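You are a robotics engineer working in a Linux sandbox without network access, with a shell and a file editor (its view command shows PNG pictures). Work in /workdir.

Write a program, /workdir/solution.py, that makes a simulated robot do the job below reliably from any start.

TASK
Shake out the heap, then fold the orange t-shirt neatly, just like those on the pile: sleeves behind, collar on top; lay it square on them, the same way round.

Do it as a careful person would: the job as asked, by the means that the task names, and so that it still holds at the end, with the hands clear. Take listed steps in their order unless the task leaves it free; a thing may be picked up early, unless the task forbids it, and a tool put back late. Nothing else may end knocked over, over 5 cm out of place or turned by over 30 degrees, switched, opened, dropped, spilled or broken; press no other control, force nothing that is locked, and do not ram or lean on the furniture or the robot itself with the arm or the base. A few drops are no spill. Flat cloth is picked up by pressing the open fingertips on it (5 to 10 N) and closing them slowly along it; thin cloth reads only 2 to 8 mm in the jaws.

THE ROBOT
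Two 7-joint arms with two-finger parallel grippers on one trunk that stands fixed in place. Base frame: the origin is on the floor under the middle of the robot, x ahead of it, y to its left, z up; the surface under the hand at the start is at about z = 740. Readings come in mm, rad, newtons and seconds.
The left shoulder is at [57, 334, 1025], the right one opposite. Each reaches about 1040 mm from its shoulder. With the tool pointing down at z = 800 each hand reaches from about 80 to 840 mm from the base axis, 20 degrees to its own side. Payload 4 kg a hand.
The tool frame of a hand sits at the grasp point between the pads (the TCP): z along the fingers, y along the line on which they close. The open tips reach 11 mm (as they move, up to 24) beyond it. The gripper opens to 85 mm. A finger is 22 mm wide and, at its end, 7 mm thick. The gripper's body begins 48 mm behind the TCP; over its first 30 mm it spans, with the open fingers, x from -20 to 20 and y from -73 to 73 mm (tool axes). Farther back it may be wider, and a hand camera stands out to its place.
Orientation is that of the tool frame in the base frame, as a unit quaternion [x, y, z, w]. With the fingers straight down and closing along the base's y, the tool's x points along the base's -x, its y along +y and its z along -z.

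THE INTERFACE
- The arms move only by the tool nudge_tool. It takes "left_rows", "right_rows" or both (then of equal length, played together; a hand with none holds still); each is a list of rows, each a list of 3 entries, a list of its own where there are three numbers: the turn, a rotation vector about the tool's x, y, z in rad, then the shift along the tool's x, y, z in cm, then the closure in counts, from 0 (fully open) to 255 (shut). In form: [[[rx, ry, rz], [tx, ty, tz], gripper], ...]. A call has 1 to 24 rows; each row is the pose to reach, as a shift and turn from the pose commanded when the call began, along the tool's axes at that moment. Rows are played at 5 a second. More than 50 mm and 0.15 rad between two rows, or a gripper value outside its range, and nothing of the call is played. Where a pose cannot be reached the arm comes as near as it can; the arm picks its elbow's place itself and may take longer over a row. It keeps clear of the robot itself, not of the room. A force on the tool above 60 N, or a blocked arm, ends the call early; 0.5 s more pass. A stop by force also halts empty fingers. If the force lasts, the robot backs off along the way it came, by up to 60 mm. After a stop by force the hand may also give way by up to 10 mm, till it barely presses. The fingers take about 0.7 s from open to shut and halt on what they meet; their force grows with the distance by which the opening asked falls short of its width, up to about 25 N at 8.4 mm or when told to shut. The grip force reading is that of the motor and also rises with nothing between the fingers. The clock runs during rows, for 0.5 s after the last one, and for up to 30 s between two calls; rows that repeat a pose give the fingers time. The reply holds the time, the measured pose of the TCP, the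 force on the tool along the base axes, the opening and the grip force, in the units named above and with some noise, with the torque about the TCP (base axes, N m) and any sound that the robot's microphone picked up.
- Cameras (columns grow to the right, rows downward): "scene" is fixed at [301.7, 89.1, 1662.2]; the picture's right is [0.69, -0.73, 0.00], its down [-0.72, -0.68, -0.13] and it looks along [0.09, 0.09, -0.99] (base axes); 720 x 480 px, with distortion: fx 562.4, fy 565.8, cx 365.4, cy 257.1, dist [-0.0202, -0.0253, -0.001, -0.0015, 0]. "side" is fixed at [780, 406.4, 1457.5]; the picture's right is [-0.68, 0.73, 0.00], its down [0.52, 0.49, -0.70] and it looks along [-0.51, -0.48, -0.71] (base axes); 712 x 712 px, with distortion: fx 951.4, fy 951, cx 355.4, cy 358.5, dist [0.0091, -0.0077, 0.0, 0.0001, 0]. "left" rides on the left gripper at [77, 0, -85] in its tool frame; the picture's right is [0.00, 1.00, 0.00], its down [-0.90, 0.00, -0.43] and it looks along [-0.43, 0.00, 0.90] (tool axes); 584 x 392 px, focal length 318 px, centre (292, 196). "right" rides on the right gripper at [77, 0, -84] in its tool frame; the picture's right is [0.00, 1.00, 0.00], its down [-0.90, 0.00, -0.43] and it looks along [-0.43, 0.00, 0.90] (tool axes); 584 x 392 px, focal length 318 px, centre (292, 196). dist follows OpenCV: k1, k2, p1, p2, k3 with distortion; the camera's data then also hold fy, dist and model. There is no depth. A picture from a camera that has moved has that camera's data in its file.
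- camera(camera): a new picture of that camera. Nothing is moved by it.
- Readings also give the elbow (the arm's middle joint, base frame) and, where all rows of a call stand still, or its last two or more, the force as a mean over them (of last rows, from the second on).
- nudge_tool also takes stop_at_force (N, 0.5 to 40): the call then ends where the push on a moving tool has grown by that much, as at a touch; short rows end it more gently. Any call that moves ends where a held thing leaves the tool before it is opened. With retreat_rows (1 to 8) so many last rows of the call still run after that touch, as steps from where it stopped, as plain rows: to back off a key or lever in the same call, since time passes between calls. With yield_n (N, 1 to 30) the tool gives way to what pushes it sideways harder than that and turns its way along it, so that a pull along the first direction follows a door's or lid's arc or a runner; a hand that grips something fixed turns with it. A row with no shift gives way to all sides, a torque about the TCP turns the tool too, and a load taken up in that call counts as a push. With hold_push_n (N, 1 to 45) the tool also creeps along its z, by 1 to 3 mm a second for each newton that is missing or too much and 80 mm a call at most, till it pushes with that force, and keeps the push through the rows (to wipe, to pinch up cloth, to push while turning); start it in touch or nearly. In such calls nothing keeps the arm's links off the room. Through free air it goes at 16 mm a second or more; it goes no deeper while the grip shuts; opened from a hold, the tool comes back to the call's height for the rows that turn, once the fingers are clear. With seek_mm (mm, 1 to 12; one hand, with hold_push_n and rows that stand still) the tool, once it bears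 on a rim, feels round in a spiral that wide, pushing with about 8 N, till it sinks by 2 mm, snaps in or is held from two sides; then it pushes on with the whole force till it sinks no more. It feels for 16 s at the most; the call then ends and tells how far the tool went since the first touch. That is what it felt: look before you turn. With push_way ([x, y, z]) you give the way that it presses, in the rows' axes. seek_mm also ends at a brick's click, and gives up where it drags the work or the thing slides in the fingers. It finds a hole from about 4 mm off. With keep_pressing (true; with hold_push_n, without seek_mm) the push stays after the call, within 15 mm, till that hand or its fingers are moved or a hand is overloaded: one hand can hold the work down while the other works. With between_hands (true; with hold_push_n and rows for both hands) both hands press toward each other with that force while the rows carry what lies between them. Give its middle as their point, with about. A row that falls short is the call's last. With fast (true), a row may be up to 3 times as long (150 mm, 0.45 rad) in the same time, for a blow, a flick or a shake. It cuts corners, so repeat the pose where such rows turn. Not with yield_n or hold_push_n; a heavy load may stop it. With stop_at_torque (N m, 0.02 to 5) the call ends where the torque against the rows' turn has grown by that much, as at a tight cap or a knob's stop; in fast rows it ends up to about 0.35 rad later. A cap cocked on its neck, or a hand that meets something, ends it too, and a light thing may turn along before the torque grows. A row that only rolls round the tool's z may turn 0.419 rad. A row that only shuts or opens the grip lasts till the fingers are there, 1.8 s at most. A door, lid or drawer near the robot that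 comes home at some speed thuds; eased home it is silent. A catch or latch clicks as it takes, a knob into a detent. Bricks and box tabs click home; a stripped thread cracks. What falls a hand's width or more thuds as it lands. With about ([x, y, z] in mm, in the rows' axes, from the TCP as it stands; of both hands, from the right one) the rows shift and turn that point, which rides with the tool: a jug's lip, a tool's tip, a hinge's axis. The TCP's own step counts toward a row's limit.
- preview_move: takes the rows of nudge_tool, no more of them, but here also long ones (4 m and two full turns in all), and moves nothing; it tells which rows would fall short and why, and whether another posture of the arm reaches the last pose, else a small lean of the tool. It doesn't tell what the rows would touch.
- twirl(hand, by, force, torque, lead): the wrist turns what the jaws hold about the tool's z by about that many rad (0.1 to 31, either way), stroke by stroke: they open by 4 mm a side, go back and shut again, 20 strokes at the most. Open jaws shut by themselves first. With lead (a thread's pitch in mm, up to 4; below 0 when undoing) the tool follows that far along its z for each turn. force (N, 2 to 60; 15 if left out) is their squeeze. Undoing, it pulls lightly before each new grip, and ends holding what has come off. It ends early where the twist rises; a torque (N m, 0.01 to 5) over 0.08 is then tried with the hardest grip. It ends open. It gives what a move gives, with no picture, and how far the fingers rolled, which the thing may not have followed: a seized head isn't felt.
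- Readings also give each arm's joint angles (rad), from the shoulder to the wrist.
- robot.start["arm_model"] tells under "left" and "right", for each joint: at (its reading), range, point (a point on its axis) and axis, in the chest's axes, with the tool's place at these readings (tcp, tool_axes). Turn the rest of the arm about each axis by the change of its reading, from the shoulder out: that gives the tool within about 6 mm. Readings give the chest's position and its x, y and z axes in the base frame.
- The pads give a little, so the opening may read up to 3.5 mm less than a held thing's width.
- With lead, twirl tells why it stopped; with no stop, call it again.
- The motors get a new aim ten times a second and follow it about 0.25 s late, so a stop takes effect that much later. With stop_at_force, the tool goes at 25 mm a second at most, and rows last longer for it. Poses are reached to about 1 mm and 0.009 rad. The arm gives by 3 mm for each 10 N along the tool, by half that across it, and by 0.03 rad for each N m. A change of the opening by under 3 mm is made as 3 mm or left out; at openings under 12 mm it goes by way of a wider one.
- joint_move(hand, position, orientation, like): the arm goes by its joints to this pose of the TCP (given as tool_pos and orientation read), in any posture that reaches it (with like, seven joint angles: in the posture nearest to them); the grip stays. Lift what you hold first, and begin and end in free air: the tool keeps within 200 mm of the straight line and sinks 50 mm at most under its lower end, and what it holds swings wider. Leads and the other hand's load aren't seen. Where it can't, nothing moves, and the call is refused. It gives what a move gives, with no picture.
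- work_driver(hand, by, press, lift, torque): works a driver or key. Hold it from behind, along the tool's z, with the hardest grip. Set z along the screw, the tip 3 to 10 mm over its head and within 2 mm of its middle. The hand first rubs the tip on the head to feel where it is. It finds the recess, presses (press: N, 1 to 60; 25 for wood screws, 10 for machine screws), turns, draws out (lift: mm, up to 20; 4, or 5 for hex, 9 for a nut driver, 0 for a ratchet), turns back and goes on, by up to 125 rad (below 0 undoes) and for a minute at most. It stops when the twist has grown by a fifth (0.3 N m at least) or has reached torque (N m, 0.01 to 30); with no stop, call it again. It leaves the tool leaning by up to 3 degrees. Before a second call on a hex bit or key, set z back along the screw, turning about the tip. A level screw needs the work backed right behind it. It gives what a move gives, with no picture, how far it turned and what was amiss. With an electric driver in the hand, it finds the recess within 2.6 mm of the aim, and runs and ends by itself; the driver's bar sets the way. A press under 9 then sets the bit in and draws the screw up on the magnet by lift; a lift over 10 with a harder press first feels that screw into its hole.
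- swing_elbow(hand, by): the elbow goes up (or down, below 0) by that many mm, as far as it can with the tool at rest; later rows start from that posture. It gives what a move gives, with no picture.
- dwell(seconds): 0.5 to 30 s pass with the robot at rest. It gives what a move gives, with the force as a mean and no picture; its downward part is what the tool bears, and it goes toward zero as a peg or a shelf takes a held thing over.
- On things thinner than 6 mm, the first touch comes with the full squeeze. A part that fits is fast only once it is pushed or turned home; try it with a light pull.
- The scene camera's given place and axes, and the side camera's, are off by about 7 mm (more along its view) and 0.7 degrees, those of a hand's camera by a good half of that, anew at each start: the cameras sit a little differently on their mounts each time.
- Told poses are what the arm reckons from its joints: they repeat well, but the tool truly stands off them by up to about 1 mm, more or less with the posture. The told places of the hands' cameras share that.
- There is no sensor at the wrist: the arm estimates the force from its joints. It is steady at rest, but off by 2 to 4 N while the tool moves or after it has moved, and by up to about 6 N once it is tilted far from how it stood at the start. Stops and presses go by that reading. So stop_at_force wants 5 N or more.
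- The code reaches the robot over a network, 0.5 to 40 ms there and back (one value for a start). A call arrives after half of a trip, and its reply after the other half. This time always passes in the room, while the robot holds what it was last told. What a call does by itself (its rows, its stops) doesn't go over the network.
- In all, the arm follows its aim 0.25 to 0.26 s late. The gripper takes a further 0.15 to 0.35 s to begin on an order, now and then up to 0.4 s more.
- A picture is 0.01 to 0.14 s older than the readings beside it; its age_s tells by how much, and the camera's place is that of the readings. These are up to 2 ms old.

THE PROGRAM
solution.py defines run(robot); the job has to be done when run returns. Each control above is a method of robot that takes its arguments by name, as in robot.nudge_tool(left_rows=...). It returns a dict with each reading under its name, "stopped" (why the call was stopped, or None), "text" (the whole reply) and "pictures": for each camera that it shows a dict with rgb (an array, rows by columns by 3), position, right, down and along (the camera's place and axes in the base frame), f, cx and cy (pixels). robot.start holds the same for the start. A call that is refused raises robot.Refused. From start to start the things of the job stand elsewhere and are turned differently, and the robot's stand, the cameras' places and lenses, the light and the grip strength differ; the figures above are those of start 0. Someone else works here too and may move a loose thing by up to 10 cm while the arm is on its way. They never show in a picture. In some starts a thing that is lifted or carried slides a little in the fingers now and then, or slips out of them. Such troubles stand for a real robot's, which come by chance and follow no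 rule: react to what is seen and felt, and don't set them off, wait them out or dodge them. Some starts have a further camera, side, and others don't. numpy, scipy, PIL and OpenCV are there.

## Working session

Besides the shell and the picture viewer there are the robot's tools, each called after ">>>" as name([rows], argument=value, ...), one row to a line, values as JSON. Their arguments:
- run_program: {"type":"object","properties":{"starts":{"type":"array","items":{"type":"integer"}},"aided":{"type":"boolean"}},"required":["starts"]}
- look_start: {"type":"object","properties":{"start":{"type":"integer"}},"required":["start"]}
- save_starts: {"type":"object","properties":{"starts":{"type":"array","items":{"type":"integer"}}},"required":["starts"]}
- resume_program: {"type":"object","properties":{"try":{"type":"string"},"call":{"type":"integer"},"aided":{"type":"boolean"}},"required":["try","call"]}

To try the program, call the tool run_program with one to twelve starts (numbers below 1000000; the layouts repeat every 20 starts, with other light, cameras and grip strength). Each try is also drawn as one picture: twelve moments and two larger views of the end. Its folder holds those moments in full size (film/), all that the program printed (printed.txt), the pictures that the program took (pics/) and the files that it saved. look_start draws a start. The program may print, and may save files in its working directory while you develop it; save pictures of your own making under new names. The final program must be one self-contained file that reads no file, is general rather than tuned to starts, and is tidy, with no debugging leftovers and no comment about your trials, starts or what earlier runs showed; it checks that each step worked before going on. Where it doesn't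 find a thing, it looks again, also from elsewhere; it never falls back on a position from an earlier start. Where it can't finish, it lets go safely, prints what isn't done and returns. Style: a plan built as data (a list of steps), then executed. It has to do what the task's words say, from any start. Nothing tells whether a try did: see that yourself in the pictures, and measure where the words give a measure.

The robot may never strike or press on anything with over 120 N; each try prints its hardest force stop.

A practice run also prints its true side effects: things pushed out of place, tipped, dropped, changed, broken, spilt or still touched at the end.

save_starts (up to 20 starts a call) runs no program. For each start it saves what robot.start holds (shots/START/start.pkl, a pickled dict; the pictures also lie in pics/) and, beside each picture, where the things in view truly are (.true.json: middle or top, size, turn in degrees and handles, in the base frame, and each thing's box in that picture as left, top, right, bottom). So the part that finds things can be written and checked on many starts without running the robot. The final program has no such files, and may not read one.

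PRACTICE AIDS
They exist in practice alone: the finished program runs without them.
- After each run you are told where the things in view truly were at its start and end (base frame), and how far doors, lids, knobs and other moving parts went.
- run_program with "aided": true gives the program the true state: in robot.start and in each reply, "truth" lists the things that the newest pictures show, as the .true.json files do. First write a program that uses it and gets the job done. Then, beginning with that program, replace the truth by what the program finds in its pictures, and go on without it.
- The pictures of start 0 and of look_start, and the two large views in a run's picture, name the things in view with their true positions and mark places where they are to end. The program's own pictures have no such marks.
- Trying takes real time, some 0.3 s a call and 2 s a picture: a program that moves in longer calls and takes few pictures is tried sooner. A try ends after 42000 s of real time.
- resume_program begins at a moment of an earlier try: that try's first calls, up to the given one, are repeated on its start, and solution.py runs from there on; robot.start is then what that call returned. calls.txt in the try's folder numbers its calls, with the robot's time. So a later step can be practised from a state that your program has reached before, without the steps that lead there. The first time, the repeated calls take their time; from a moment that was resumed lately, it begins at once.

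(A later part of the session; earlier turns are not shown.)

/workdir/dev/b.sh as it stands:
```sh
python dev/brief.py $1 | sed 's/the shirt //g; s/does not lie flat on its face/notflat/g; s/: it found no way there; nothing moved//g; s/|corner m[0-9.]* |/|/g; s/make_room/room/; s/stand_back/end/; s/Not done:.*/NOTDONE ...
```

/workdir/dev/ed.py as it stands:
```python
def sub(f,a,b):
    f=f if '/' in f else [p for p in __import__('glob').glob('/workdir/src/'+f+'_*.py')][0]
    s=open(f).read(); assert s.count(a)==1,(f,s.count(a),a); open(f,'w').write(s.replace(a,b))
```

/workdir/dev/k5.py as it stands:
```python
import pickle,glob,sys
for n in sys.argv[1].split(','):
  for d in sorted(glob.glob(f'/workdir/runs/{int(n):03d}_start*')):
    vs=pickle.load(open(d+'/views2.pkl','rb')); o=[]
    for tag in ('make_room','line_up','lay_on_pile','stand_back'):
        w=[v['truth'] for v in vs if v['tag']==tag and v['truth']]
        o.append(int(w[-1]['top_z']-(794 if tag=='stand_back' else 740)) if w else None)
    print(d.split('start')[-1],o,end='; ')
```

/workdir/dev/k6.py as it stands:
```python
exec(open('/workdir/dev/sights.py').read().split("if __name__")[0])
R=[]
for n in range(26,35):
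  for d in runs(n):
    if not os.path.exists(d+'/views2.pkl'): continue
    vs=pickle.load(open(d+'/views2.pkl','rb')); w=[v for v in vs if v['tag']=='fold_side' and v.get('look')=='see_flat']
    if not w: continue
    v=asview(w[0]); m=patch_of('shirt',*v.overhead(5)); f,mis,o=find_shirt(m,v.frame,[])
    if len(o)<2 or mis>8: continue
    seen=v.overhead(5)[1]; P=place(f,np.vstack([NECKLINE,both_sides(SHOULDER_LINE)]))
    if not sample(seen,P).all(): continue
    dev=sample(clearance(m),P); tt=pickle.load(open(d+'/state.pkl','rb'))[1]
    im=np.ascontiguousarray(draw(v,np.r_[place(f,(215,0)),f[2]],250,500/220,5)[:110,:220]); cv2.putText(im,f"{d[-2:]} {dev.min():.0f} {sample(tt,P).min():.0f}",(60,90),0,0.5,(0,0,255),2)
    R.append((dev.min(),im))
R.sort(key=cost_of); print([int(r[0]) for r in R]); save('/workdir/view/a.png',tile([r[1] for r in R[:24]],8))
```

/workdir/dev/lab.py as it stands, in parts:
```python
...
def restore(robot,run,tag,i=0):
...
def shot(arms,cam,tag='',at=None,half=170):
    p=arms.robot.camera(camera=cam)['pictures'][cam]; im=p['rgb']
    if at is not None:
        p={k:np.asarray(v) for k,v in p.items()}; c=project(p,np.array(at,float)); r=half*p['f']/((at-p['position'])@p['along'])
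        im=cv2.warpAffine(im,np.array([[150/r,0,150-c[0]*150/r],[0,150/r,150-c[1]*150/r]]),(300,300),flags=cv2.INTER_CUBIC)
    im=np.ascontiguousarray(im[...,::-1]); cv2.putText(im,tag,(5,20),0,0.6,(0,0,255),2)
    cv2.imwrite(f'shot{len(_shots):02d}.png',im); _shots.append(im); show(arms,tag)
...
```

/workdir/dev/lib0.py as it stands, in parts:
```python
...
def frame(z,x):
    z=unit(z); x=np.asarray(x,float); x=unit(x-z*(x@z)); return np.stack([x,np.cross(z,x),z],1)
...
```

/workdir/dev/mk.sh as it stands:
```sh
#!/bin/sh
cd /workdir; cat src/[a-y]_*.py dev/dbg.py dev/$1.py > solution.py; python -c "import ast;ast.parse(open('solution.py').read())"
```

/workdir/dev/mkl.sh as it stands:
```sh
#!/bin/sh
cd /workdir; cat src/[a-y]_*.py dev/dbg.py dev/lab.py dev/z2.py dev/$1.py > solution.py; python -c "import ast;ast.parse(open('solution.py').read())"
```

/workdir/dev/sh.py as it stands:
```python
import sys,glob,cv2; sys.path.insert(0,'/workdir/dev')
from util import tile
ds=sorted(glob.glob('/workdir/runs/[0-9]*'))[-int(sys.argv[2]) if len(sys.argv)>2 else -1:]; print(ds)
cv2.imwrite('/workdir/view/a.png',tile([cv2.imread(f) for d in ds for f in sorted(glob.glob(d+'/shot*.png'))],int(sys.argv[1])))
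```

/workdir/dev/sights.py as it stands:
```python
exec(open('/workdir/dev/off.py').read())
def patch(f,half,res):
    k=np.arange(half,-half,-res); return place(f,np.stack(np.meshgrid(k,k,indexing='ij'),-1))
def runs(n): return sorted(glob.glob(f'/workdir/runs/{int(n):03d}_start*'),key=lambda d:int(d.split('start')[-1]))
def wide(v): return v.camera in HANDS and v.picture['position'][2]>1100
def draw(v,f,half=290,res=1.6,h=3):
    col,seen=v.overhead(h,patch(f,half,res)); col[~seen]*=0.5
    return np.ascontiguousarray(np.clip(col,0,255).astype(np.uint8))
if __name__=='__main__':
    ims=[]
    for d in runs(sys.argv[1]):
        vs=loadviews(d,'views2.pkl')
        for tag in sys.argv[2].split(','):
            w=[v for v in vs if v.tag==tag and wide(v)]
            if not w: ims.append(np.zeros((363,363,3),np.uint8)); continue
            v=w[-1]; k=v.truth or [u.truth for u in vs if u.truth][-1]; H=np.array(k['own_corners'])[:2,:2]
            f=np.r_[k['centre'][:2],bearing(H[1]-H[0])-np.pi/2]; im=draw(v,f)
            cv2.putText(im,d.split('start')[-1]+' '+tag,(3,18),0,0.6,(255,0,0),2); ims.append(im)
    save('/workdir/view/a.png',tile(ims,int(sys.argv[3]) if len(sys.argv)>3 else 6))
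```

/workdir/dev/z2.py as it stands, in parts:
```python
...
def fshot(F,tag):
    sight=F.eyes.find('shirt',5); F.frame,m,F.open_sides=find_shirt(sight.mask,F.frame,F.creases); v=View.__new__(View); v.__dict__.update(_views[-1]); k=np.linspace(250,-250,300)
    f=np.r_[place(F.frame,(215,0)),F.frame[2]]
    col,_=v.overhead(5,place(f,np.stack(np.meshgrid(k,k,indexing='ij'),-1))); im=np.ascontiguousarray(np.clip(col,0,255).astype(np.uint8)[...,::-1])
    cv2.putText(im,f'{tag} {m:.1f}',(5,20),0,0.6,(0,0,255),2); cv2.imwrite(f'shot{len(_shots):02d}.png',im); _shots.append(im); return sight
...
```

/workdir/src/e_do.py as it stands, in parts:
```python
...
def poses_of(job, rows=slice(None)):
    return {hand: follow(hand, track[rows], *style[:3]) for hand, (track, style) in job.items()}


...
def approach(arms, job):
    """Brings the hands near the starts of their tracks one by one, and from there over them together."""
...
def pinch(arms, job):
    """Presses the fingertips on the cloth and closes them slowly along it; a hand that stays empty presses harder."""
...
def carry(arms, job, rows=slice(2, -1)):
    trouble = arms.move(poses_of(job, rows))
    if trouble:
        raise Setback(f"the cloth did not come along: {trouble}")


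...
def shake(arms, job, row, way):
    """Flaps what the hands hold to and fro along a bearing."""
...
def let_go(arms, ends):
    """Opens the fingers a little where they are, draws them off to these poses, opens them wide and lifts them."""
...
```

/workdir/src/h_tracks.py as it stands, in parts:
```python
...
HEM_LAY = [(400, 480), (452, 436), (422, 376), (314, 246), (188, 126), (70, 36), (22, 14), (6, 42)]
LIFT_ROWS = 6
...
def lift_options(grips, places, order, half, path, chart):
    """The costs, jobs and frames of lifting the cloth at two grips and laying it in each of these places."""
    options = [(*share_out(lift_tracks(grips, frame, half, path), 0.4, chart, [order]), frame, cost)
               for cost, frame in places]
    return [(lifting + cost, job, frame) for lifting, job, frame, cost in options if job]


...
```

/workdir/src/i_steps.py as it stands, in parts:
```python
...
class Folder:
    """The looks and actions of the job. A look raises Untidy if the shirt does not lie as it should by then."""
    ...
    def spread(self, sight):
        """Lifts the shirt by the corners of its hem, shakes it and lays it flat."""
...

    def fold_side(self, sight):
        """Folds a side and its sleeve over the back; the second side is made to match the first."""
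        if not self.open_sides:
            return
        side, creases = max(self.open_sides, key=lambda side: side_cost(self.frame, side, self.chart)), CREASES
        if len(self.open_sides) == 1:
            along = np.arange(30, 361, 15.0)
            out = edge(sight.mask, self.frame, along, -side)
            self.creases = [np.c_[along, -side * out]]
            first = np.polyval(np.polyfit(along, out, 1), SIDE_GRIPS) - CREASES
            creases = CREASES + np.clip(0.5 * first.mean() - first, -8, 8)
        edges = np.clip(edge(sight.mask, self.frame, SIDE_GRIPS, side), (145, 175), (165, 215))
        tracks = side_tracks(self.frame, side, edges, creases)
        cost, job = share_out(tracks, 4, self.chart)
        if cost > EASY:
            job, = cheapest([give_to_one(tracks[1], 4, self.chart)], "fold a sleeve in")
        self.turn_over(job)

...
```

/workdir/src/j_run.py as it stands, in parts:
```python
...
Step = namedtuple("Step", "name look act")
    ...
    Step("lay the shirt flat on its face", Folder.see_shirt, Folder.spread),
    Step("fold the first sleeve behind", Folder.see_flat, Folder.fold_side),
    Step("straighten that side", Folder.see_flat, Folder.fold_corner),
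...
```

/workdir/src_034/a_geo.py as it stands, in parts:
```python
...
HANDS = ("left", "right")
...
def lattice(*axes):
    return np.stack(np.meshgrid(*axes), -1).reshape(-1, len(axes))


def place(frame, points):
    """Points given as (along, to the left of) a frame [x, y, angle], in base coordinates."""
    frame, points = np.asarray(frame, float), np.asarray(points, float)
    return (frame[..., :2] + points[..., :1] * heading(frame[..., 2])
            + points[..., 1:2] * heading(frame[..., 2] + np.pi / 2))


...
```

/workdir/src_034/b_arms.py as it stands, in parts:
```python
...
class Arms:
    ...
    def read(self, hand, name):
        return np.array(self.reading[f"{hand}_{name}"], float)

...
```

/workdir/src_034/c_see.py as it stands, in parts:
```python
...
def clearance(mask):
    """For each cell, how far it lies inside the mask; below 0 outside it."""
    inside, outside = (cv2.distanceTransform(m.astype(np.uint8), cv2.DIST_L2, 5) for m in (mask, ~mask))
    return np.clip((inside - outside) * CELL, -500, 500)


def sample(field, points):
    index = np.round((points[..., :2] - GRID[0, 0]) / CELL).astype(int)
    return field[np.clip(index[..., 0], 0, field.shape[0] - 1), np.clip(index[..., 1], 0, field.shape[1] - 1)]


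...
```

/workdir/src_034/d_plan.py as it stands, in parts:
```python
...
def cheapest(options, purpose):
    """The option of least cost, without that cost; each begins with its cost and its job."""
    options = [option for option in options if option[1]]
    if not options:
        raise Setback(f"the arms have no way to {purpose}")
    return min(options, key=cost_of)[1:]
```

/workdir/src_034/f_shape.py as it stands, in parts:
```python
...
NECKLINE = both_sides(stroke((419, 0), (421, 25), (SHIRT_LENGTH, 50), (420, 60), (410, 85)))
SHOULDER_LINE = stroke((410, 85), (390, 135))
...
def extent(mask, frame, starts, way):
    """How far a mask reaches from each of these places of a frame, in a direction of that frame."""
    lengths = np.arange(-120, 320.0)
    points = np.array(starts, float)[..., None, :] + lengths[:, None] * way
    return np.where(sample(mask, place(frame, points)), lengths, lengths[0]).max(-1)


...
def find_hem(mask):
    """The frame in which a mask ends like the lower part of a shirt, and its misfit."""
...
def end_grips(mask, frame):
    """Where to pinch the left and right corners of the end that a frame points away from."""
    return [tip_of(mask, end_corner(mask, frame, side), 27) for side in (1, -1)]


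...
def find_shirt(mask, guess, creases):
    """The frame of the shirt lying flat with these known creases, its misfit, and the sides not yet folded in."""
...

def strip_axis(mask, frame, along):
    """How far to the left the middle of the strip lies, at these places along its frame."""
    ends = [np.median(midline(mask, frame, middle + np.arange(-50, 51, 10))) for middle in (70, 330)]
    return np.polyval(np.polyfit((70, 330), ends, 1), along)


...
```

View /workdir/view/a.png

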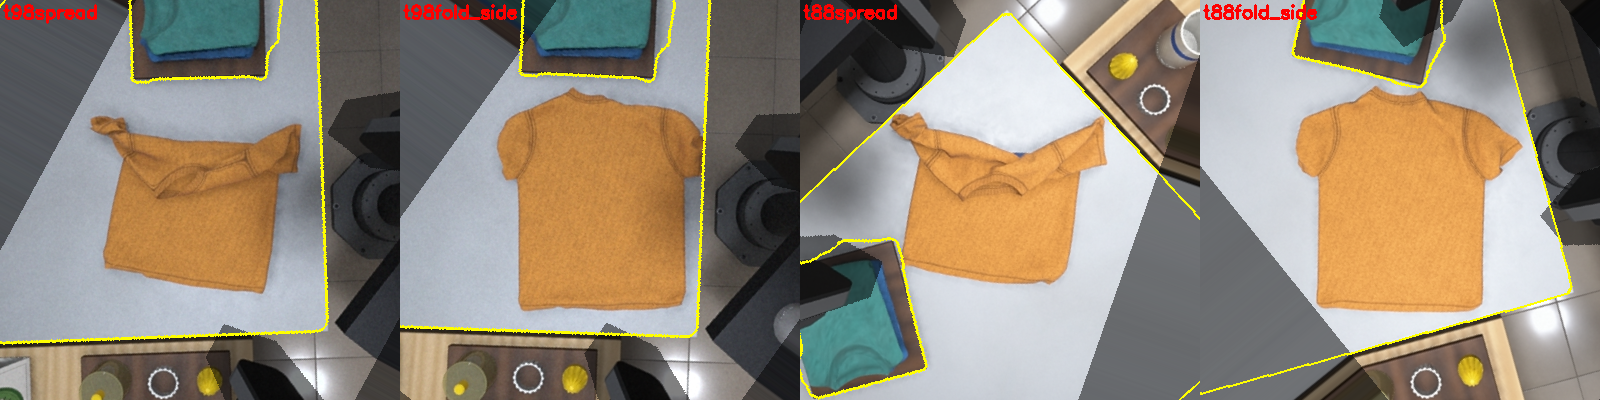

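```bash
cd /workdir && ls runs/034_start98/pics | head -5; cat > dev/z1.py <<'E'
def _run(robot):
    F,sight=restore(robot,'034_start98','spread'); A=F.arms; frame=np.array([374,560,-0.84])
    hem,_=find_hem(sight.mask); job,frame=cheapest(lift_options(end_grips(sight.mask, hem), [(0,frame)], HANDS, 145, HEM_LAY, F.chart),'x')
    approach(A,job); pinch(A,job); carry(A, job, slice(2, LIFT_ROWS + 1)); shake(A, job, LIFT_ROWS, frame[2])
    at=np.r_[place(frame,(430,0)),790]
    def sh(t):
        for c in ('side','scene'):
            with suppress(Exception): shot(A,c,t,at,260); break
        shot(A,'right',t,at,260)
    sh('0')
    for i in (1,2,3,4): carry(A,job,slice(LIFT_ROWS+i,LIFT_ROWS+i+1)); sh(str(i))
    carry(A,job,slice(LIFT_ROWS+5,-1)); let_go(A,poses_of(job,-1)); F.frame=frame; F.eyes.places['shirt']=place(frame,(235,0)); fshot(F,'flat')
E
sh dev/mkl.sh z1
```

```text
000_left.json
000_left.png
000_right.json
000_right.png
000_scene.json
```

>>> resume_program(try="034_start98", call=36)

```text
start 98: the program ran to its end; ended at 147 s after 27 calls; force stops 0; side effects: none; picture: runs/043_start98/film.png
truly, at the start (base frame, mm): small orange t-shirt middle [451.0, 421.0, 772.0], its own corners (two of the hem, then the upper outer ends) [[487.0, 492.0, 741.0], [457.0, 425.0, 741.0], [341.0, 429.0, 741.0], [545.0, 430.0, 741.0]], the middle of its top edge [389.0, 361.0, 745.0], 21% lying open; squeezer cone middle [319.0, 687.0, 773.0], turned -50.0 degrees; pip ring middle [386.0, 743.0, 759.0], turned -50.0 degrees; squeezer cover middle [467.0, 807.0, 785.0], turned -50.0 degrees
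truly, at the end (base frame, mm): small orange t-shirt middle [523.0, 397.0, 745.0], its own corners (two of the hem, then the upper outer ends) [[262.0, 447.0, 743.0], [487.0, 661.0, 743.0], [717.0, 464.0, 748.0], [455.0, 198.0, 741.0]], the middle of its top edge [662.0, 254.0, 742.0], 94% lying open
```

```bash
cd /workdir && python dev/sh.py 6
```

```text
['/workdir/runs/043_start98']
```

View /workdir/view/a.png

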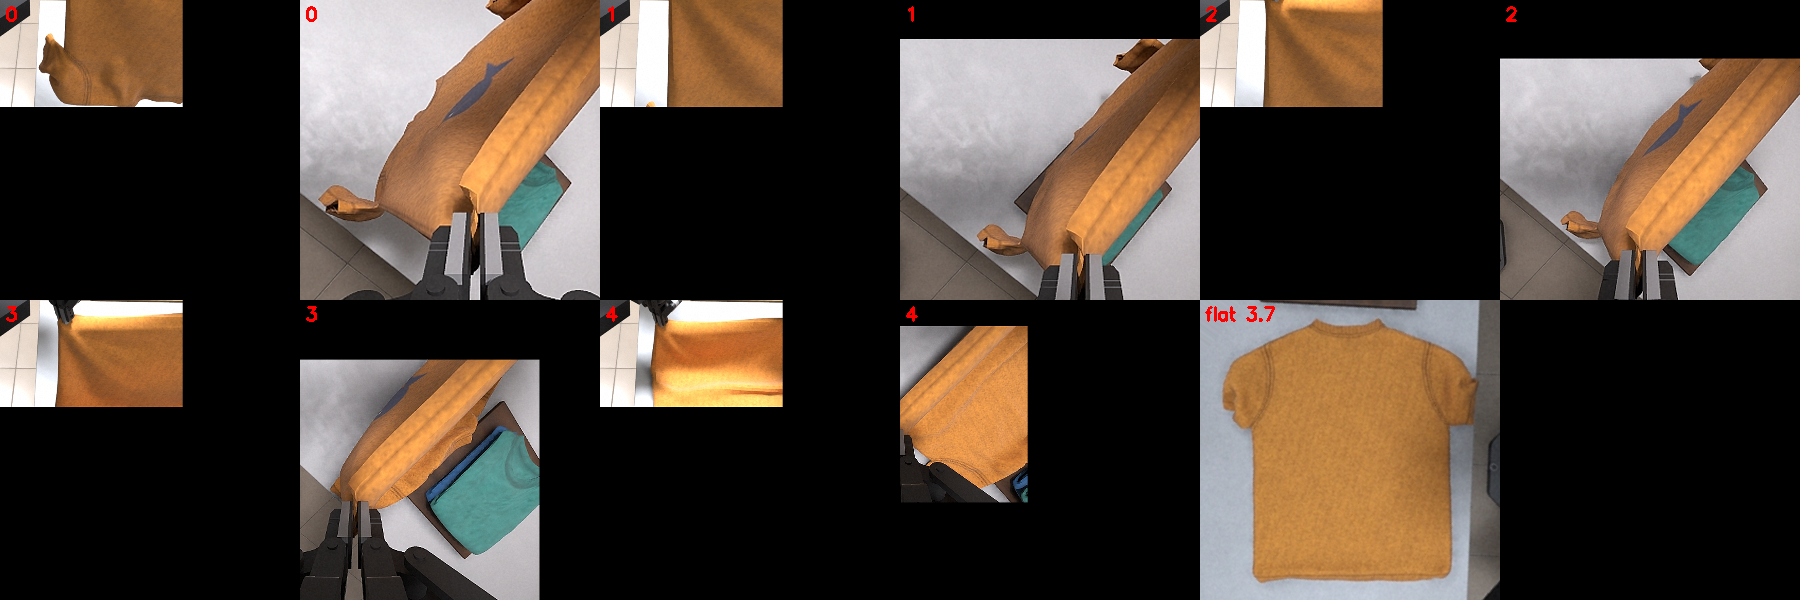

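```bash
cd /workdir && cat > /tmp/e.py <<'E'
exec(open('dev/ed.py').read())
sub('f','''def strip_axis(''','''def shoulder_misfit(mask, frame):
    """How far the worse shoulder of the open shirt lies off its line, on average."""
    line = np.vstack([NECKLINE[NECKLINE[:, 1] > 40], SHOULDER_LINE])
    return max(np.abs(sample(clearance(mask), place(frame, line * [1, side]))).mean() for side in (1, -1))


def strip_axis(''')
sub('i','''    def fold_side(''','''    def spread_again(self, sight):
        frame, misfit, _ = find_shirt(sight.mask, self.frame, [])
        if misfit > 7 or shoulder_misfit(sight.mask, frame) > 8:
            self.spread(sight)

    def fold_side(''')
sub('j','''    Step("fold the first sleeve''','''    Step("lay it again if a part is tucked under", Folder.see_shirt, Folder.spread_again),
    Step("fold the first sleeve''')
E
python /tmp/e.py; sed -i 's/R.append((dev.min(),im))/R.append((dev.min(),im)); print(d[-2:],round(float(shoulder_misfit(m,f)),1),round(float(mis),1),end="; ")/' dev/k6.py; python dev/k6.py
```

```text
85 5.2 2.5; 81 4.3 2.6; 82 5.5 4.7; 84 5.3 2.4; 85 3.8 1.9; 86 5.2 4.6; 87 4.2 1.9; 88 8.2 4.1; 89 4.8 3.3; 90 2.9 3.0; 94 7.0 4.6; 82 4.0 5.4; 87 5.3 2.7; 90 4.9 2.1; 91 7.8 2.7; 92 7.3 4.0; 93 6.5 3.6; 95 4.5 2.9; 96 6.5 4.3; 97 2.5 1.8; 98 11.5 4.8; 99 4.2 4.9; [-27, -12, -12, -12, -8, -8, -8, -8, -7, -4, -4, -4, -4, -4, -4, -2, -2, -2, -2, -2, -2, -2]
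```

```bash
cd /workdir && cat > /tmp/e.py <<'E'
exec(open('dev/ed.py').read())
sub('f','''    """How far the worse shoulder of the open shirt lies off its line, on average."""
    line = np.vstack([NECKLINE[NECKLINE[:, 1] > 40], SHOULDER_LINE])
    return max(np.abs(sample(clearance(mask), place(frame, line * [1, side]))).mean() for side in (1, -1))
''','''    """How much the lines of the open shirt's two shoulders differ in shape."""
    left, right = (extent(mask, frame, lattice([300], side * np.arange(45, 136, 10)), (1, 0)) for side in (1, -1))
    return np.ptp(left - right)
''')
E
python /tmp/e.py; python dev/k6.py
```

```text
85 4.0 2.5; 81 12.0 2.6; 82 4.0 4.7; 84 7.0 2.4; 85 9.0 1.9; 86 3.0 4.6; 87 10.0 1.9; 88 22.0 4.1; 89 8.0 3.3; 90 10.0 3.0; 94 6.0 4.6; 82 4.0 5.4; 87 6.0 2.7; 90 9.0 2.1; 91 11.0 2.7; 92 8.0 4.0; 93 12.0 3.6; 95 7.0 2.9; 96 6.0 4.3; 97 3.0 1.8; 98 33.0 4.8; 99 10.0 4.9; [-27, -12, -12, -12, -8, -8, -8, -8, -7, -4, -4, -4, -4, -4, -4, -2, -2, -2, -2, -2, -2, -2]
```

```bash
cd /workdir && python - <<'E'
exec(open('dev/ed.py').read())
sub('i','shoulder_misfit(sight.mask, frame) > 8','shoulder_misfit(sight.mask, frame) > 17')
E
sh dev/mk.sh lax; cat dev/brief.py
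```

```text
import sys,glob,re
# one compact block per start: pinch widths, warnings, setbacks, results
for d in sorted(glob.glob(f'/workdir/runs/{int(sys.argv[1]):03d}_start*'),key=lambda d:int(d.split('start')[-1])):
    out=[]; 
    for l in open(d+'/log.txt'):
        l=l.strip()
        if l.startswith('=='): out.append('|'+l[3:].replace('fold_','').replace('_out','').replace('in_','').replace('lay_on_','').replace('survey',''))
        elif re.match(r'\[ *\d+\] pinch',l): out.append('w'+'/'.join(w for w in re.findall(r' w([\d.]+)',l) if float(w)<80))
        elif l.startswith('changes'):
            m=max(map(float,re.findall(r'\(([\d.]+)\)',l)))
            if m>500: out.append(f'chg{m:.0f}')
        elif l.startswith('flat'): out.append('m'+re.search(r'\] ([\d.]+)',l).group(1)[:3])
        elif l.startswith('push'): out.append('push')
        elif l.startswith(('cost',)): out.append('c'+l.split()[1][:4])
        elif l.startswith('half '): out.append('c'+l.split()[3][:4])
        elif l.startswith('!move') and 'fast' not in l: out.append(l[:l.index('}')+1][:110])
        elif l.startswith(('on pile','NOTE','Not done')): out.append(l[:110].replace('NOTE ',''))
        elif l.startswith('While'): out.append('**'+l.split(': ',1)[1][:110]+'**')
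    print(d.split('start')[-1],' '.join(out))
```

>>> run_program(starts=[102,116,110,112,103,107,115,117,118,108,100,105], aided=true)

```text
start 102: the program ran to its end; ended at 399 s after 161 calls; force stops 0; side effects: none; picture: runs/044_start102/film.png
truly, at the start (base frame, mm): small orange t-shirt middle [651.0, 142.0, 772.0], its own corners (two of the hem, then the upper outer ends) [[729.0, 158.0, 741.0], [658.0, 140.0, 741.0], [589.0, 233.0, 741.0], [716.0, 74.0, 741.0]], the middle of its top edge [565.0, 154.0, 745.0], 21% lying open; squeezer cone middle [623.0, 419.0, 773.0], turned -83.0 degrees; squeezer beaker middle [655.0, 528.0, 787.0], turned -83.0 degrees; pip ring middle [710.0, 429.0, 759.0], turned -83.0 degrees; squeezer board middle [721.0, 487.0, 746.0], turned -83.0 degrees
truly, at the end (base frame, mm): small orange t-shirt middle [683.0, -225.0, 806.0], its own corners (two of the hem, then the upper outer ends) [[776.0, -225.0, 803.0], [743.0, -288.0, 803.0], [689.0, -304.0, 804.0], [711.0, -222.0, 799.0]], the middle of its top edge [780.0, -268.0, 796.0], 28% lying open; squeezer cone middle [623.0, 419.0, 773.0], turned -83.0 degrees; squeezer beaker middle [655.0, 528.0, 787.0], turned -83.0 degrees

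start 116: the program ran to its end; ended at 428 s after 153 calls; force stops 0; side effects: none; picture: runs/044_start116/film.png
truly, at the start (base frame, mm): small orange t-shirt middle [641.0, -28.0, 772.0], its own corners (two of the hem, then the upper outer ends) [[713.0, -60.0, 741.0], [645.0, -34.0, 741.0], [642.0, 82.0, 741.0], [654.0, -122.0, 741.0]], the middle of its top edge [577.0, 31.0, 745.0], 21% lying open; squeezer cone middle [706.0, 284.0, 773.0], turned -94.0 degrees; squeezer beaker middle [757.0, 385.0, 787.0], turned -94.0 degrees; pip ring middle [792.0, 279.0, 759.0], turned -94.0 degrees; folded teal t-shirt middle [607.0, -395.0, 783.0], turned -78.0 degrees
truly, at the end (base frame, mm): small orange t-shirt middle [595.0, -399.0, 805.0], its own corners (two of the hem, then the upper outer ends) [[681.0, -332.0, 802.0], [677.0, -405.0, 803.0], [613.0, -440.0, 809.0], [580.0, -333.0, 808.0]], the middle of its top edge [702.0, -376.0, 795.0], 29% lying open; folded teal t-shirt middle [607.0, -395.0, 783.0], turned -78.0 degrees; folded blue t-shirt middle [617.0, -383.0, 762.0], turned -81.0 degrees; linen board middle [611.0, -389.0, 746.0], turned -79.0 degrees

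start 110: the program ran to its end; ended at 335 s after 136 calls; force stops 0; side effects: none; picture: runs/044_start110/film.png
truly, at the start (base frame, mm): small orange t-shirt middle [572.0, -113.0, 772.0], its own corners (two of the hem, then the upper outer ends) [[650.0, -128.0, 741.0], [578.0, -118.0, 741.0], [548.0, -5.0, 741.0], [607.0, -201.0, 741.0]], the middle of its top edge [496.0, -70.0, 745.0], 21% lying open; squeezer cone middle [600.0, 202.0, 773.0], turned -96.0 degrees; squeezer beaker middle [655.0, 301.0, 787.0], turned -96.0 degrees; pip ring middle [686.0, 193.0, 759.0], turned -96.0 degrees; folded teal t-shirt middle [498.0, -463.0, 783.0], turned -92.0 degrees; folded blue t-shirt middle [511.0, -458.0, 762.0], turned -95.0 degrees; squeezer board middle [710.0, 247.0, 746.0], turned -96.0 degrees; squeezer cover middle [788.0, 178.0, 785.0], turned -96.0 degrees; linen board middle [504.0, -459.0, 746.0], turned -93.0 degrees; squeezer strainer middle [780.0, 293.0, 765.0], turned -96.0 degrees
truly, at the end (base frame, mm): small orange t-shirt middle [489.0, -463.0, 806.0], its own corners (two of the hem, then the upper outer ends) [[567.0, -425.0, 802.0], [549.0, -498.0, 803.0], [518.0, -535.0, 805.0], [516.0, -395.0, 809.0]], the middle of its top edge [605.0, -467.0, 795.0], 29% lying open; folded teal t-shirt middle [498.0, -463.0, 783.0], turned -92.0 degrees; folded blue t-shirt middle [511.0, -458.0, 762.0], turned -95.0 degrees; linen board middle [504.0, -459.0, 746.0], turned -93.0 degrees; squeezer beaker middle [655.0, 301.0, 787.0], turned -96.0 degrees

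start 112: the program ran to its end; ended at 468 s after 173 calls; force stops 0; side effects: none; picture: runs/044_start112/film.png
truly, at the start (base frame, mm): small orange t-shirt middle [395.0, 395.0, 772.0], its own corners (two of the hem, then the upper outer ends) [[474.0, 387.0, 741.0], [401.0, 390.0, 741.0], [361.0, 500.0, 741.0], [437.0, 310.0, 741.0]], the middle of its top edge [315.0, 430.0, 745.0], 21% lying open; folded teal t-shirt middle [421.0, -41.0, 783.0], turned -80.0 degrees; squeezer cone middle [433.0, 629.0, 773.0], turned -90.0 degrees; pip ring middle [520.0, 628.0, 759.0], turned -90.0 degrees; squeezer cover middle [623.0, 624.0, 785.0], turned -90.0 degrees; folded blue t-shirt middle [432.0, -29.0, 762.0], turned -83.0 degrees; linen board middle [425.0, -36.0, 746.0], turned -81.0 degrees; squeezer board middle [539.0, 684.0, 746.0], turned -90.0 degrees; squeezer beaker middle [479.0, 732.0, 787.0], turned -90.0 degrees; squeezer strainer middle [604.0, 737.0, 765.0], turned -90.0 degrees
truly, at the end (base frame, mm): small orange t-shirt middle [413.0, -48.0, 805.0], its own corners (two of the hem, then the upper outer ends) [[483.0, -6.0, 803.0], [497.0, -76.0, 802.0], [434.0, -81.0, 805.0], [428.0, 9.0, 802.0]], the middle of its top edge [525.0, -30.0, 795.0], 29% lying open; squeezer cone middle [433.0, 629.0, 773.0], turned -90.0 degrees; pip ring middle [520.0, 628.0, 759.0], turned -90.0 degrees

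start 103: the program ran to its end; ended at 421 s after 156 calls; force stops 0; side effects: none; picture: runs/044_start103/film.png
truly, at the start (base frame, mm): small orange t-shirt middle [605.0, 123.0, 772.0], its own corners (two of the hem, then the upper outer ends) [[677.0, 157.0, 741.0], [613.0, 122.0, 741.0], [522.0, 195.0, 741.0], [685.0, 73.0, 741.0]], the middle of its top edge [519.0, 112.0, 745.0], 20% lying open; folded teal t-shirt middle [549.0, -294.0, 783.0], turned -68.0 degrees; folded blue t-shirt middle [557.0, -287.0, 762.0], turned -71.0 degrees; linen board middle [552.0, -288.0, 746.0], turned -70.0 degrees; squeezer cone middle [568.0, 357.0, 773.0], turned -91.0 degrees; squeezer beaker middle [616.0, 460.0, 787.0], turned -91.0 degrees; pip ring middle [655.0, 355.0, 759.0], turned -91.0 degrees; squeezer board middle [674.0, 411.0, 746.0], turned -91.0 degrees; squeezer cover middle [758.0, 349.0, 785.0], turned -91.0 degrees; squeezer strainer middle [741.0, 462.0, 765.0], turned -91.0 degrees
truly, at the end (base frame, mm): small orange t-shirt middle [538.0, -300.0, 806.0], its own corners (two of the hem, then the upper outer ends) [[598.0, -242.0, 801.0], [621.0, -310.0, 801.0], [580.0, -366.0, 809.0], [548.0, -256.0, 810.0]], the middle of its top edge [645.0, -259.0, 795.0], 28% lying open; folded teal t-shirt middle [549.0, -294.0, 783.0], turned -68.0 degrees; squeezer cone middle [568.0, 357.0, 773.0], turned -91.0 degrees; squeezer beaker middle [616.0, 460.0, 787.0], turned -91.0 degrees; folded blue t-shirt middle [557.0, -287.0, 762.0], turned -71.0 degrees; linen board middle [552.0, -288.0, 746.0], turned -70.0 degrees; pip ring middle [655.0, 355.0, 759.0], turned -91.0 degrees

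start 107: the program ran to its end; ended at 359 s after 149 calls; force stops 0; side effects: none; picture: runs/044_start107/film.png
truly, at the start (base frame, mm): small orange t-shirt middle [392.0, -386.0, 772.0], its own corners (two of the hem, then the upper outer ends) [[465.0, -417.0, 741.0], [397.0, -393.0, 741.0], [391.0, -276.0, 741.0], [407.0, -480.0, 741.0]], the middle of its top edge [327.0, -329.0, 745.0], 21% lying open; squeezer cone middle [428.0, -94.0, 773.0], turned -91.0 degrees; squeezer beaker middle [475.0, 9.0, 787.0], turned -91.0 degrees; pip ring middle [515.0, -96.0, 759.0], turned -91.0 degrees; squeezer cover middle [618.0, -103.0, 785.0], turned -91.0 degrees; squeezer board middle [534.0, -41.0, 746.0], turned -91.0 degrees; squeezer strainer middle [600.0, 11.0, 765.0], turned -91.0 degrees; folded teal t-shirt middle [361.0, -743.0, 783.0], turned -90.0 degrees; folded blue t-shirt middle [371.0, -740.0, 762.0], turned -93.0 degrees; linen board middle [366.0, -739.0, 746.0], turned -91.0 degrees
truly, at the end (base frame, mm): small orange t-shirt middle [353.0, -746.0, 805.0], its own corners (two of the hem, then the upper outer ends) [[431.0, -705.0, 803.0], [395.0, -798.0, 810.0], [391.0, -816.0, 804.0], [379.0, -698.0, 809.0]], the middle of its top edge [474.0, -740.0, 794.0], 30% lying open; folded teal t-shirt middle [361.0, -743.0, 783.0], turned -90.0 degrees

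start 115: the program ran to its end; ended at 379 s after 157 calls; force stops 0; side effects: none; picture: runs/044_start115/film.png
truly, at the start (base frame, mm): small orange t-shirt middle [530.0, -412.0, 772.0], its own corners (two of the hem, then the upper outer ends) [[572.0, -479.0, 741.0], [530.0, -419.0, 741.0], [592.0, -321.0, 741.0], [489.0, -497.0, 741.0]], the middle of its top edge [509.0, -327.0, 745.0], 21% lying open; folded teal t-shirt middle [210.0, -686.0, 783.0], turned -146.0 degrees
truly, at the end (base frame, mm): small orange t-shirt middle [469.0, -388.0, 746.0], its own corners (two of the hem, then the upper outer ends) [[418.0, -602.0, 753.0], [375.0, -575.0, 756.0], [514.0, -281.0, 762.0], [528.0, -333.0, 754.0]], the middle of its top edge [547.0, -210.0, 742.0], 53% lying open; folded teal t-shirt middle [210.0, -686.0, 783.0], turned -146.0 degrees; folded blue t-shirt middle [216.0, -695.0, 762.0], turned -148.0 degrees

start 117: the program ran to its end; ended at 343 s after 149 calls; force stops 0; side effects: none; picture: runs/044_start117/film.png
truly, at the start (base frame, mm): small orange t-shirt middle [575.0, -528.0, 772.0], its own corners (two of the hem, then the upper outer ends) [[617.0, -596.0, 741.0], [576.0, -536.0, 741.0], [639.0, -438.0, 741.0], [533.0, -613.0, 741.0]], the middle of its top edge [556.0, -444.0, 745.0], 20% lying open; folded teal t-shirt middle [303.0, -740.0, 783.0], turned -139.0 degrees; folded blue t-shirt middle [309.0, -747.0, 762.0], turned -141.0 degrees; linen board middle [310.0, -741.0, 746.0], turned -140.0 degrees
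truly, at the end (base frame, mm): small orange t-shirt middle [474.0, -365.0, 722.0], its own corners (two of the hem, then the upper outer ends) [[390.0, -564.0, 754.0], [359.0, -495.0, 758.0], [453.0, -292.0, 543.0], [530.0, -319.0, 752.0]], the middle of its top edge [579.0, -188.0, 741.0], 44% lying open; folded teal t-shirt middle [303.0, -740.0, 783.0], turned -139.0 degrees

start 118: the program ran to its end; ended at 438 s after 174 calls; force stops 0; side effects: none; picture: runs/044_start118/film.png
truly, at the start (base frame, mm): small orange t-shirt middle [451.0, 421.0, 772.0], its own corners (two of the hem, then the upper outer ends) [[487.0, 492.0, 741.0], [457.0, 425.0, 741.0], [341.0, 429.0, 741.0], [545.0, 430.0, 741.0]], the middle of its top edge [389.0, 361.0, 745.0], 21% lying open; squeezer cone middle [319.0, 687.0, 773.0], turned -50.0 degrees; folded teal t-shirt middle [767.0, 145.0, 783.0], turned -49.0 degrees; folded blue t-shirt middle [772.0, 154.0, 762.0], turned -52.0 degrees; pip ring middle [386.0, 743.0, 759.0], turned -50.0 degrees; linen board middle [768.0, 152.0, 746.0], turned -51.0 degrees
truly, at the end (base frame, mm): small orange t-shirt middle [767.0, 141.0, 805.0], its own corners (two of the hem, then the upper outer ends) [[795.0, 220.0, 803.0], [847.0, 169.0, 803.0], [819.0, 120.0, 802.0], [761.0, 213.0, 804.0]], the middle of its top edge [856.0, 204.0, 795.0], 28% lying open; squeezer cone middle [319.0, 687.0, 773.0], turned -50.0 degrees

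start 108: the program ran to its end; ended at 447 s after 166 calls; force stops 0; side effects: none; picture: runs/044_start108/film.png
truly, at the start (base frame, mm): small orange t-shirt middle [539.0, 15.0, 772.0], its own corners (two of the hem, then the upper outer ends) [[617.0, 3.0, 741.0], [545.0, 11.0, 741.0], [511.0, 122.0, 741.0], [577.0, -71.0, 741.0]], the middle of its top edge [461.0, 55.0, 745.0], 21% lying open; squeezer cone middle [581.0, 266.0, 773.0], turned -91.0 degrees; folded teal t-shirt middle [566.0, -448.0, 783.0], turned -118.0 degrees; folded blue t-shirt middle [575.0, -444.0, 762.0], turned -120.0 degrees; pip ring middle [668.0, 264.0, 759.0], turned -91.0 degrees; squeezer beaker middle [628.0, 369.0, 787.0], turned -91.0 degrees; linen board middle [573.0, -446.0, 746.0], turned -119.0 degrees; squeezer board middle [687.0, 319.0, 746.0], turned -91.0 degrees
truly, at the end (base frame, mm): small orange t-shirt middle [549.0, -446.0, 805.0], its own corners (two of the hem, then the upper outer ends) [[630.0, -433.0, 804.0], [584.0, -489.0, 801.0], [549.0, -499.0, 807.0], [603.0, -413.0, 812.0]], the middle of its top edge [647.0, -502.0, 796.0], 29% lying open; folded teal t-shirt middle [566.0, -448.0, 783.0], turned -118.0 degrees; folded blue t-shirt middle [575.0, -444.0, 762.0], turned -120.0 degrees; linen board middle [573.0, -446.0, 746.0], turned -119.0 degrees; squeezer beaker middle [628.0, 369.0, 787.0], turned -91.0 degrees; squeezer cone middle [581.0, 266.0, 773.0], turned -91.0 degrees

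start 100: the program ran to its end; ended at 353 s after 143 calls; force stops 0; side effects: none; picture: runs/044_start100/film.png
truly, at the start (base frame, mm): small orange t-shirt middle [448.0, 87.0, 772.0], its own corners (two of the hem, then the upper outer ends) [[527.0, 85.0, 741.0], [454.0, 83.0, 741.0], [408.0, 190.0, 741.0], [496.0, 6.0, 741.0]], the middle of its top edge [366.0, 118.0, 745.0], 20% lying open; folded teal t-shirt middle [461.0, -328.0, 783.0], turned -82.0 degrees; folded blue t-shirt middle [472.0, -320.0, 762.0], turned -85.0 degrees; linen board middle [465.0, -322.0, 746.0], turned -84.0 degrees; squeezer cone middle [451.0, 319.0, 773.0], turned -87.0 degrees; pip ring middle [538.0, 324.0, 759.0], turned -87.0 degrees; squeezer beaker middle [490.0, 425.0, 787.0], turned -87.0 degrees; squeezer cover middle [641.0, 326.0, 785.0], turned -87.0 degrees; squeezer board middle [553.0, 381.0, 746.0], turned -87.0 degrees
truly, at the end (base frame, mm): small orange t-shirt middle [446.0, -327.0, 806.0], its own corners (two of the hem, then the upper outer ends) [[514.0, -282.0, 797.0], [523.0, -352.0, 799.0], [458.0, -360.0, 808.0], [456.0, -280.0, 812.0]], the middle of its top edge [559.0, -308.0, 795.0], 29% lying open; folded teal t-shirt middle [461.0, -328.0, 783.0], turned -82.0 degrees; squeezer cone middle [451.0, 319.0, 773.0], turned -87.0 degrees; folded blue t-shirt middle [472.0, -320.0, 762.0], turned -85.0 degrees; linen board middle [465.0, -322.0, 746.0], turned -84.0 degrees; squeezer board middle [553.0, 381.0, 746.0], turned -87.0 degrees

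start 105: the program ran to its end; ended at 378 s after 156 calls; force stops 0; side effects: none; picture: runs/044_start105/film.png
truly, at the start (base frame, mm): small orange t-shirt middle [390.0, -582.0, 772.0], its own corners (two of the hem, then the upper outer ends) [[459.0, -622.0, 741.0], [394.0, -589.0, 741.0], [403.0, -473.0, 741.0], [394.0, -677.0, 741.0]], the middle of its top edge [333.0, -517.0, 745.0], 20% lying open; squeezer cone middle [642.0, -393.0, 773.0], turned -140.0 degrees
truly, at the end (base frame, mm): small orange t-shirt middle [112.0, -820.0, 805.0], its own corners (two of the hem, then the upper outer ends) [[186.0, -817.0, 802.0], [144.0, -879.0, 801.0], [165.0, -885.0, 799.0], [134.0, -780.0, 808.0]], the middle of its top edge [224.0, -865.0, 795.0], 28% lying open; squeezer cone middle [642.0, -393.0, 773.0], turned -140.0 degrees
```

```bash
cd /workdir; sh dev/b.sh 44 | sed 's/ w[0-9./]*//g; s/|spread_again |/|/'; python dev/k5.py 44; N=250 python dev/pk.py 44 all make_room,stand_back 6
```

```text
100 | |shake c8.4 |spread hem 1.8 c9.9 |spread_again m2.8 |side m2.7 c0.2 |corner m1.3 c1.1 |side m1.3 |room m1.8 [-23,-15,-21] |half m1.6 c2.6 |line_up c1.4 |pile [-24,-16,-24,-8,-27,-19] on pile [  4. 288.] -1.4 c0.6 |pat [-39] c1.2 |end [-39] [-24,-8,-36,-13,-30,-21,-15] on pile [-1.  0.] 1.1
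102 | |shake c10.6 |spread hem 6.0 c11.4 |spread_again m3.0 |side m2.5 |side m2.5 |room m1.9 [-14,-12,-15] c5.2 |half m3.3 c3.8 |line_up c6.4 c1.3 |pile [-17,-29,-11,-10,-23,-19] on pile [ -2. 288.] -0.3 c0.7 |pat [-36] c1.3 |end [-34] [-17,-16,-27,-11,-26,-23,-17] on pile [ 2. -6.] 2.3
103 | |shake c9.6 |spread hem 2.5 c10.4 |spread_again m3.5 |side m4.1 |side m1.4 |room m1.7 [-13,-14,-23] c4.0 |half m1.8 c1.9 !move a hand fell short {'left': 106, 'right': 112} !move None {'right': 59} |line_up c2.3 |pile [-23,-32,-15,-12,-26,-21] on pile [ 10. 287.] 3.6 c0.5 |pat [-37] c1.3 |end [-39] [-18,-19,-26,-12,-21,-23,-18] on pile [-1.  0.] -0.7
105 | |shake c10.2 |spread hem 2.0 c14.8 |spread_again m1.7 |side m1.8 c0.6 |corner m1.7 c1.7 |side m2.3 c0.3 |corner m1.9 c0.4 |room m2.2 [-21,-16,-23] c4.2 |half m3.2 c2.7 |line_up c1.7 c0.9 |pile [-22,-23,-14,-10,-21,-23] on pile [  3. 289.] -1.9 c0.6 |pat [-31] c1.2 |end [-31] [-21,-24,-17,-8,-29,-21,-12] on pile [5. 7.] 5.0
107 | |shake c7.8 |spread hem 2.2 c8.7 |spread_again m3.5 |side m3.0 c0.1 |corner m2.4 c1.2 |side m2.9 |room m3.4 [-19,-13,-21] c1.7 |half m3.4 c1.4 |line_up c1.6 c0.3 |pile [-19,-26,-21,-12,-28,-17] on pile [ -1. 288.] -0.1 c0.5 |pat [-37] c1.2 |end [-36] [-20,-12,-32,-11,-26,-25,-18] on pile [3. 1.] 0.2
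108 | |shake c8.1 |spread hem 1.7 c8.7 |spread_again m3.5 hem 2.8 c8.6 |side m4.0 c0.6 |corner m4.9 c0.6 |side m3.1 |room m3.0 [-21,-13,-21] c1.7 |half m2.6 c0.6 |line_up c2.0 |pile [-16,-20,-21,-12,-24,-15] on pile [  0. 292.] -5.1 c0.6 |pat [-35] c1.3 |end [-35] [-21,-14,-33,-13,-20,-23,-14] on pile [-3. -4.] 1.9
110 | |shake c8.1 |spread hem 1.6 c10.6 |spread_again m2.3 |side m2.9 |side m2.4 |room m2.0 [-16,-14,-20] c3.2 |half m2.2 c0.8 |line_up c1.0 |pile [-21,-41,-6,-13,-22,-21] on pile [  3. 287.] -1.2 c0.5 |pat [-38] c1.2 |end [-39] [-24,-25,-18,-9,-23,-23,-21] on pile [-1. -0.] 1.8
112 | |shake c5.2 |spread hem 1.9 c5.6 |spread_again m1.8 |side m2.1 c0.2 |corner m2.1 c0.6 |side m1.6 |room m1.4 [-20,-13,-22] c1.9 !move None {'left': 63, 'right': 34} |half m1.3 c1.2 |line_up c1.4 c0.1 |pile [-20,-29,-19,-13,-24,-19] on pile [  2. 288.] 2.2 c0.6 |pat [-35] c1.2 |end [-34] [-23,-16,-27,-11,-26,-23,-13] on pile [ 1. -6.] 1.7
115 | |shake c9.1 |spread hem 2.8 c12.6 |spread_again m5.3 |side m4.6 c0.8 |corner m3.3 c0.2 |side m3.6 c0.2 |corner m2.7 c0.2 |room m3.9 [-20,-7,-12] c9.0 |half m4.1 c1.9 **the fingers took no cloth** |half m2.9 c1.7 **the fingers took no cloth** |half m2.7 c1.7 **the fingers took no cloth** NOTDONE
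116 | |shake c8.0 |spread hem 2.1 c10.7 |spread_again m4.4 |side m4.1 |side m4.2 |room m3.7 [-25,-11,-20] c4.9 |half m3.4 c5.6 |line_up c9.0 |pile [-23,-17,-29,-11,-40,-25] on pile [  3. 294.] 2.5 c0.5 |pat [-38] c1.2 |end [-37] [-24,-12,-34,-12,-37,-25,-16] on pile [-3. -1.] 2.1
117 | |shake c12.3 |spread hem 2.2 c11.8 |spread_again m3.4 |side m2.8 c1.0 |corner m1.7 c0.2 |side m2.0 c0.1 |corner m1.9 c0.2 |room m2.2 [-21,-12,-11] c8.2 |half m3.3 c2.4 **the fingers took no cloth** |half m4.1 c2.0 **the fingers took no cloth** |half m5.5 c1.9 **the fingers took no cloth** NOTDONE
118 | |shake c8.3 |spread hem 1.4 c7.8 |spread_again m1.7 |side m2.1 c0.1 |corner m2.2 c0.9 |side m2.8 c0.3 |corner m4.1 c0.4 |room m2.4 [-16,-14,-21] c3.6 |half m3.8 c1.6 **the fingers took no cloth** |half m4.9 c1.6 |line_up c0.7 |pile [-16,-35,-6,-10,-24,5] on pile [  8. 285.] -0.8 c0.5 |pat [-34] c1.5 |end [-34] [-20,-16,-23,-5,-23,-17,-20] on pile [ 4. -4.] -0.3
100 [35, 39, 39, 36]; 102 [41, 35, 35, 32]; 103 [41, 35, 35, 32]; 105 [39, 39, 39, 39]; 107 [45, 33, 33, 31]; 108 [37, 36, 36, 31]; 110 [40, 35, 35, 31]; 112 [42, 37, 37, 30]; 115 [48, None, None, None]; 116 [36, 34, 34, 29]; 117 [47, None, None, None]; 118 [36, 43, 43, 31]; 
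```

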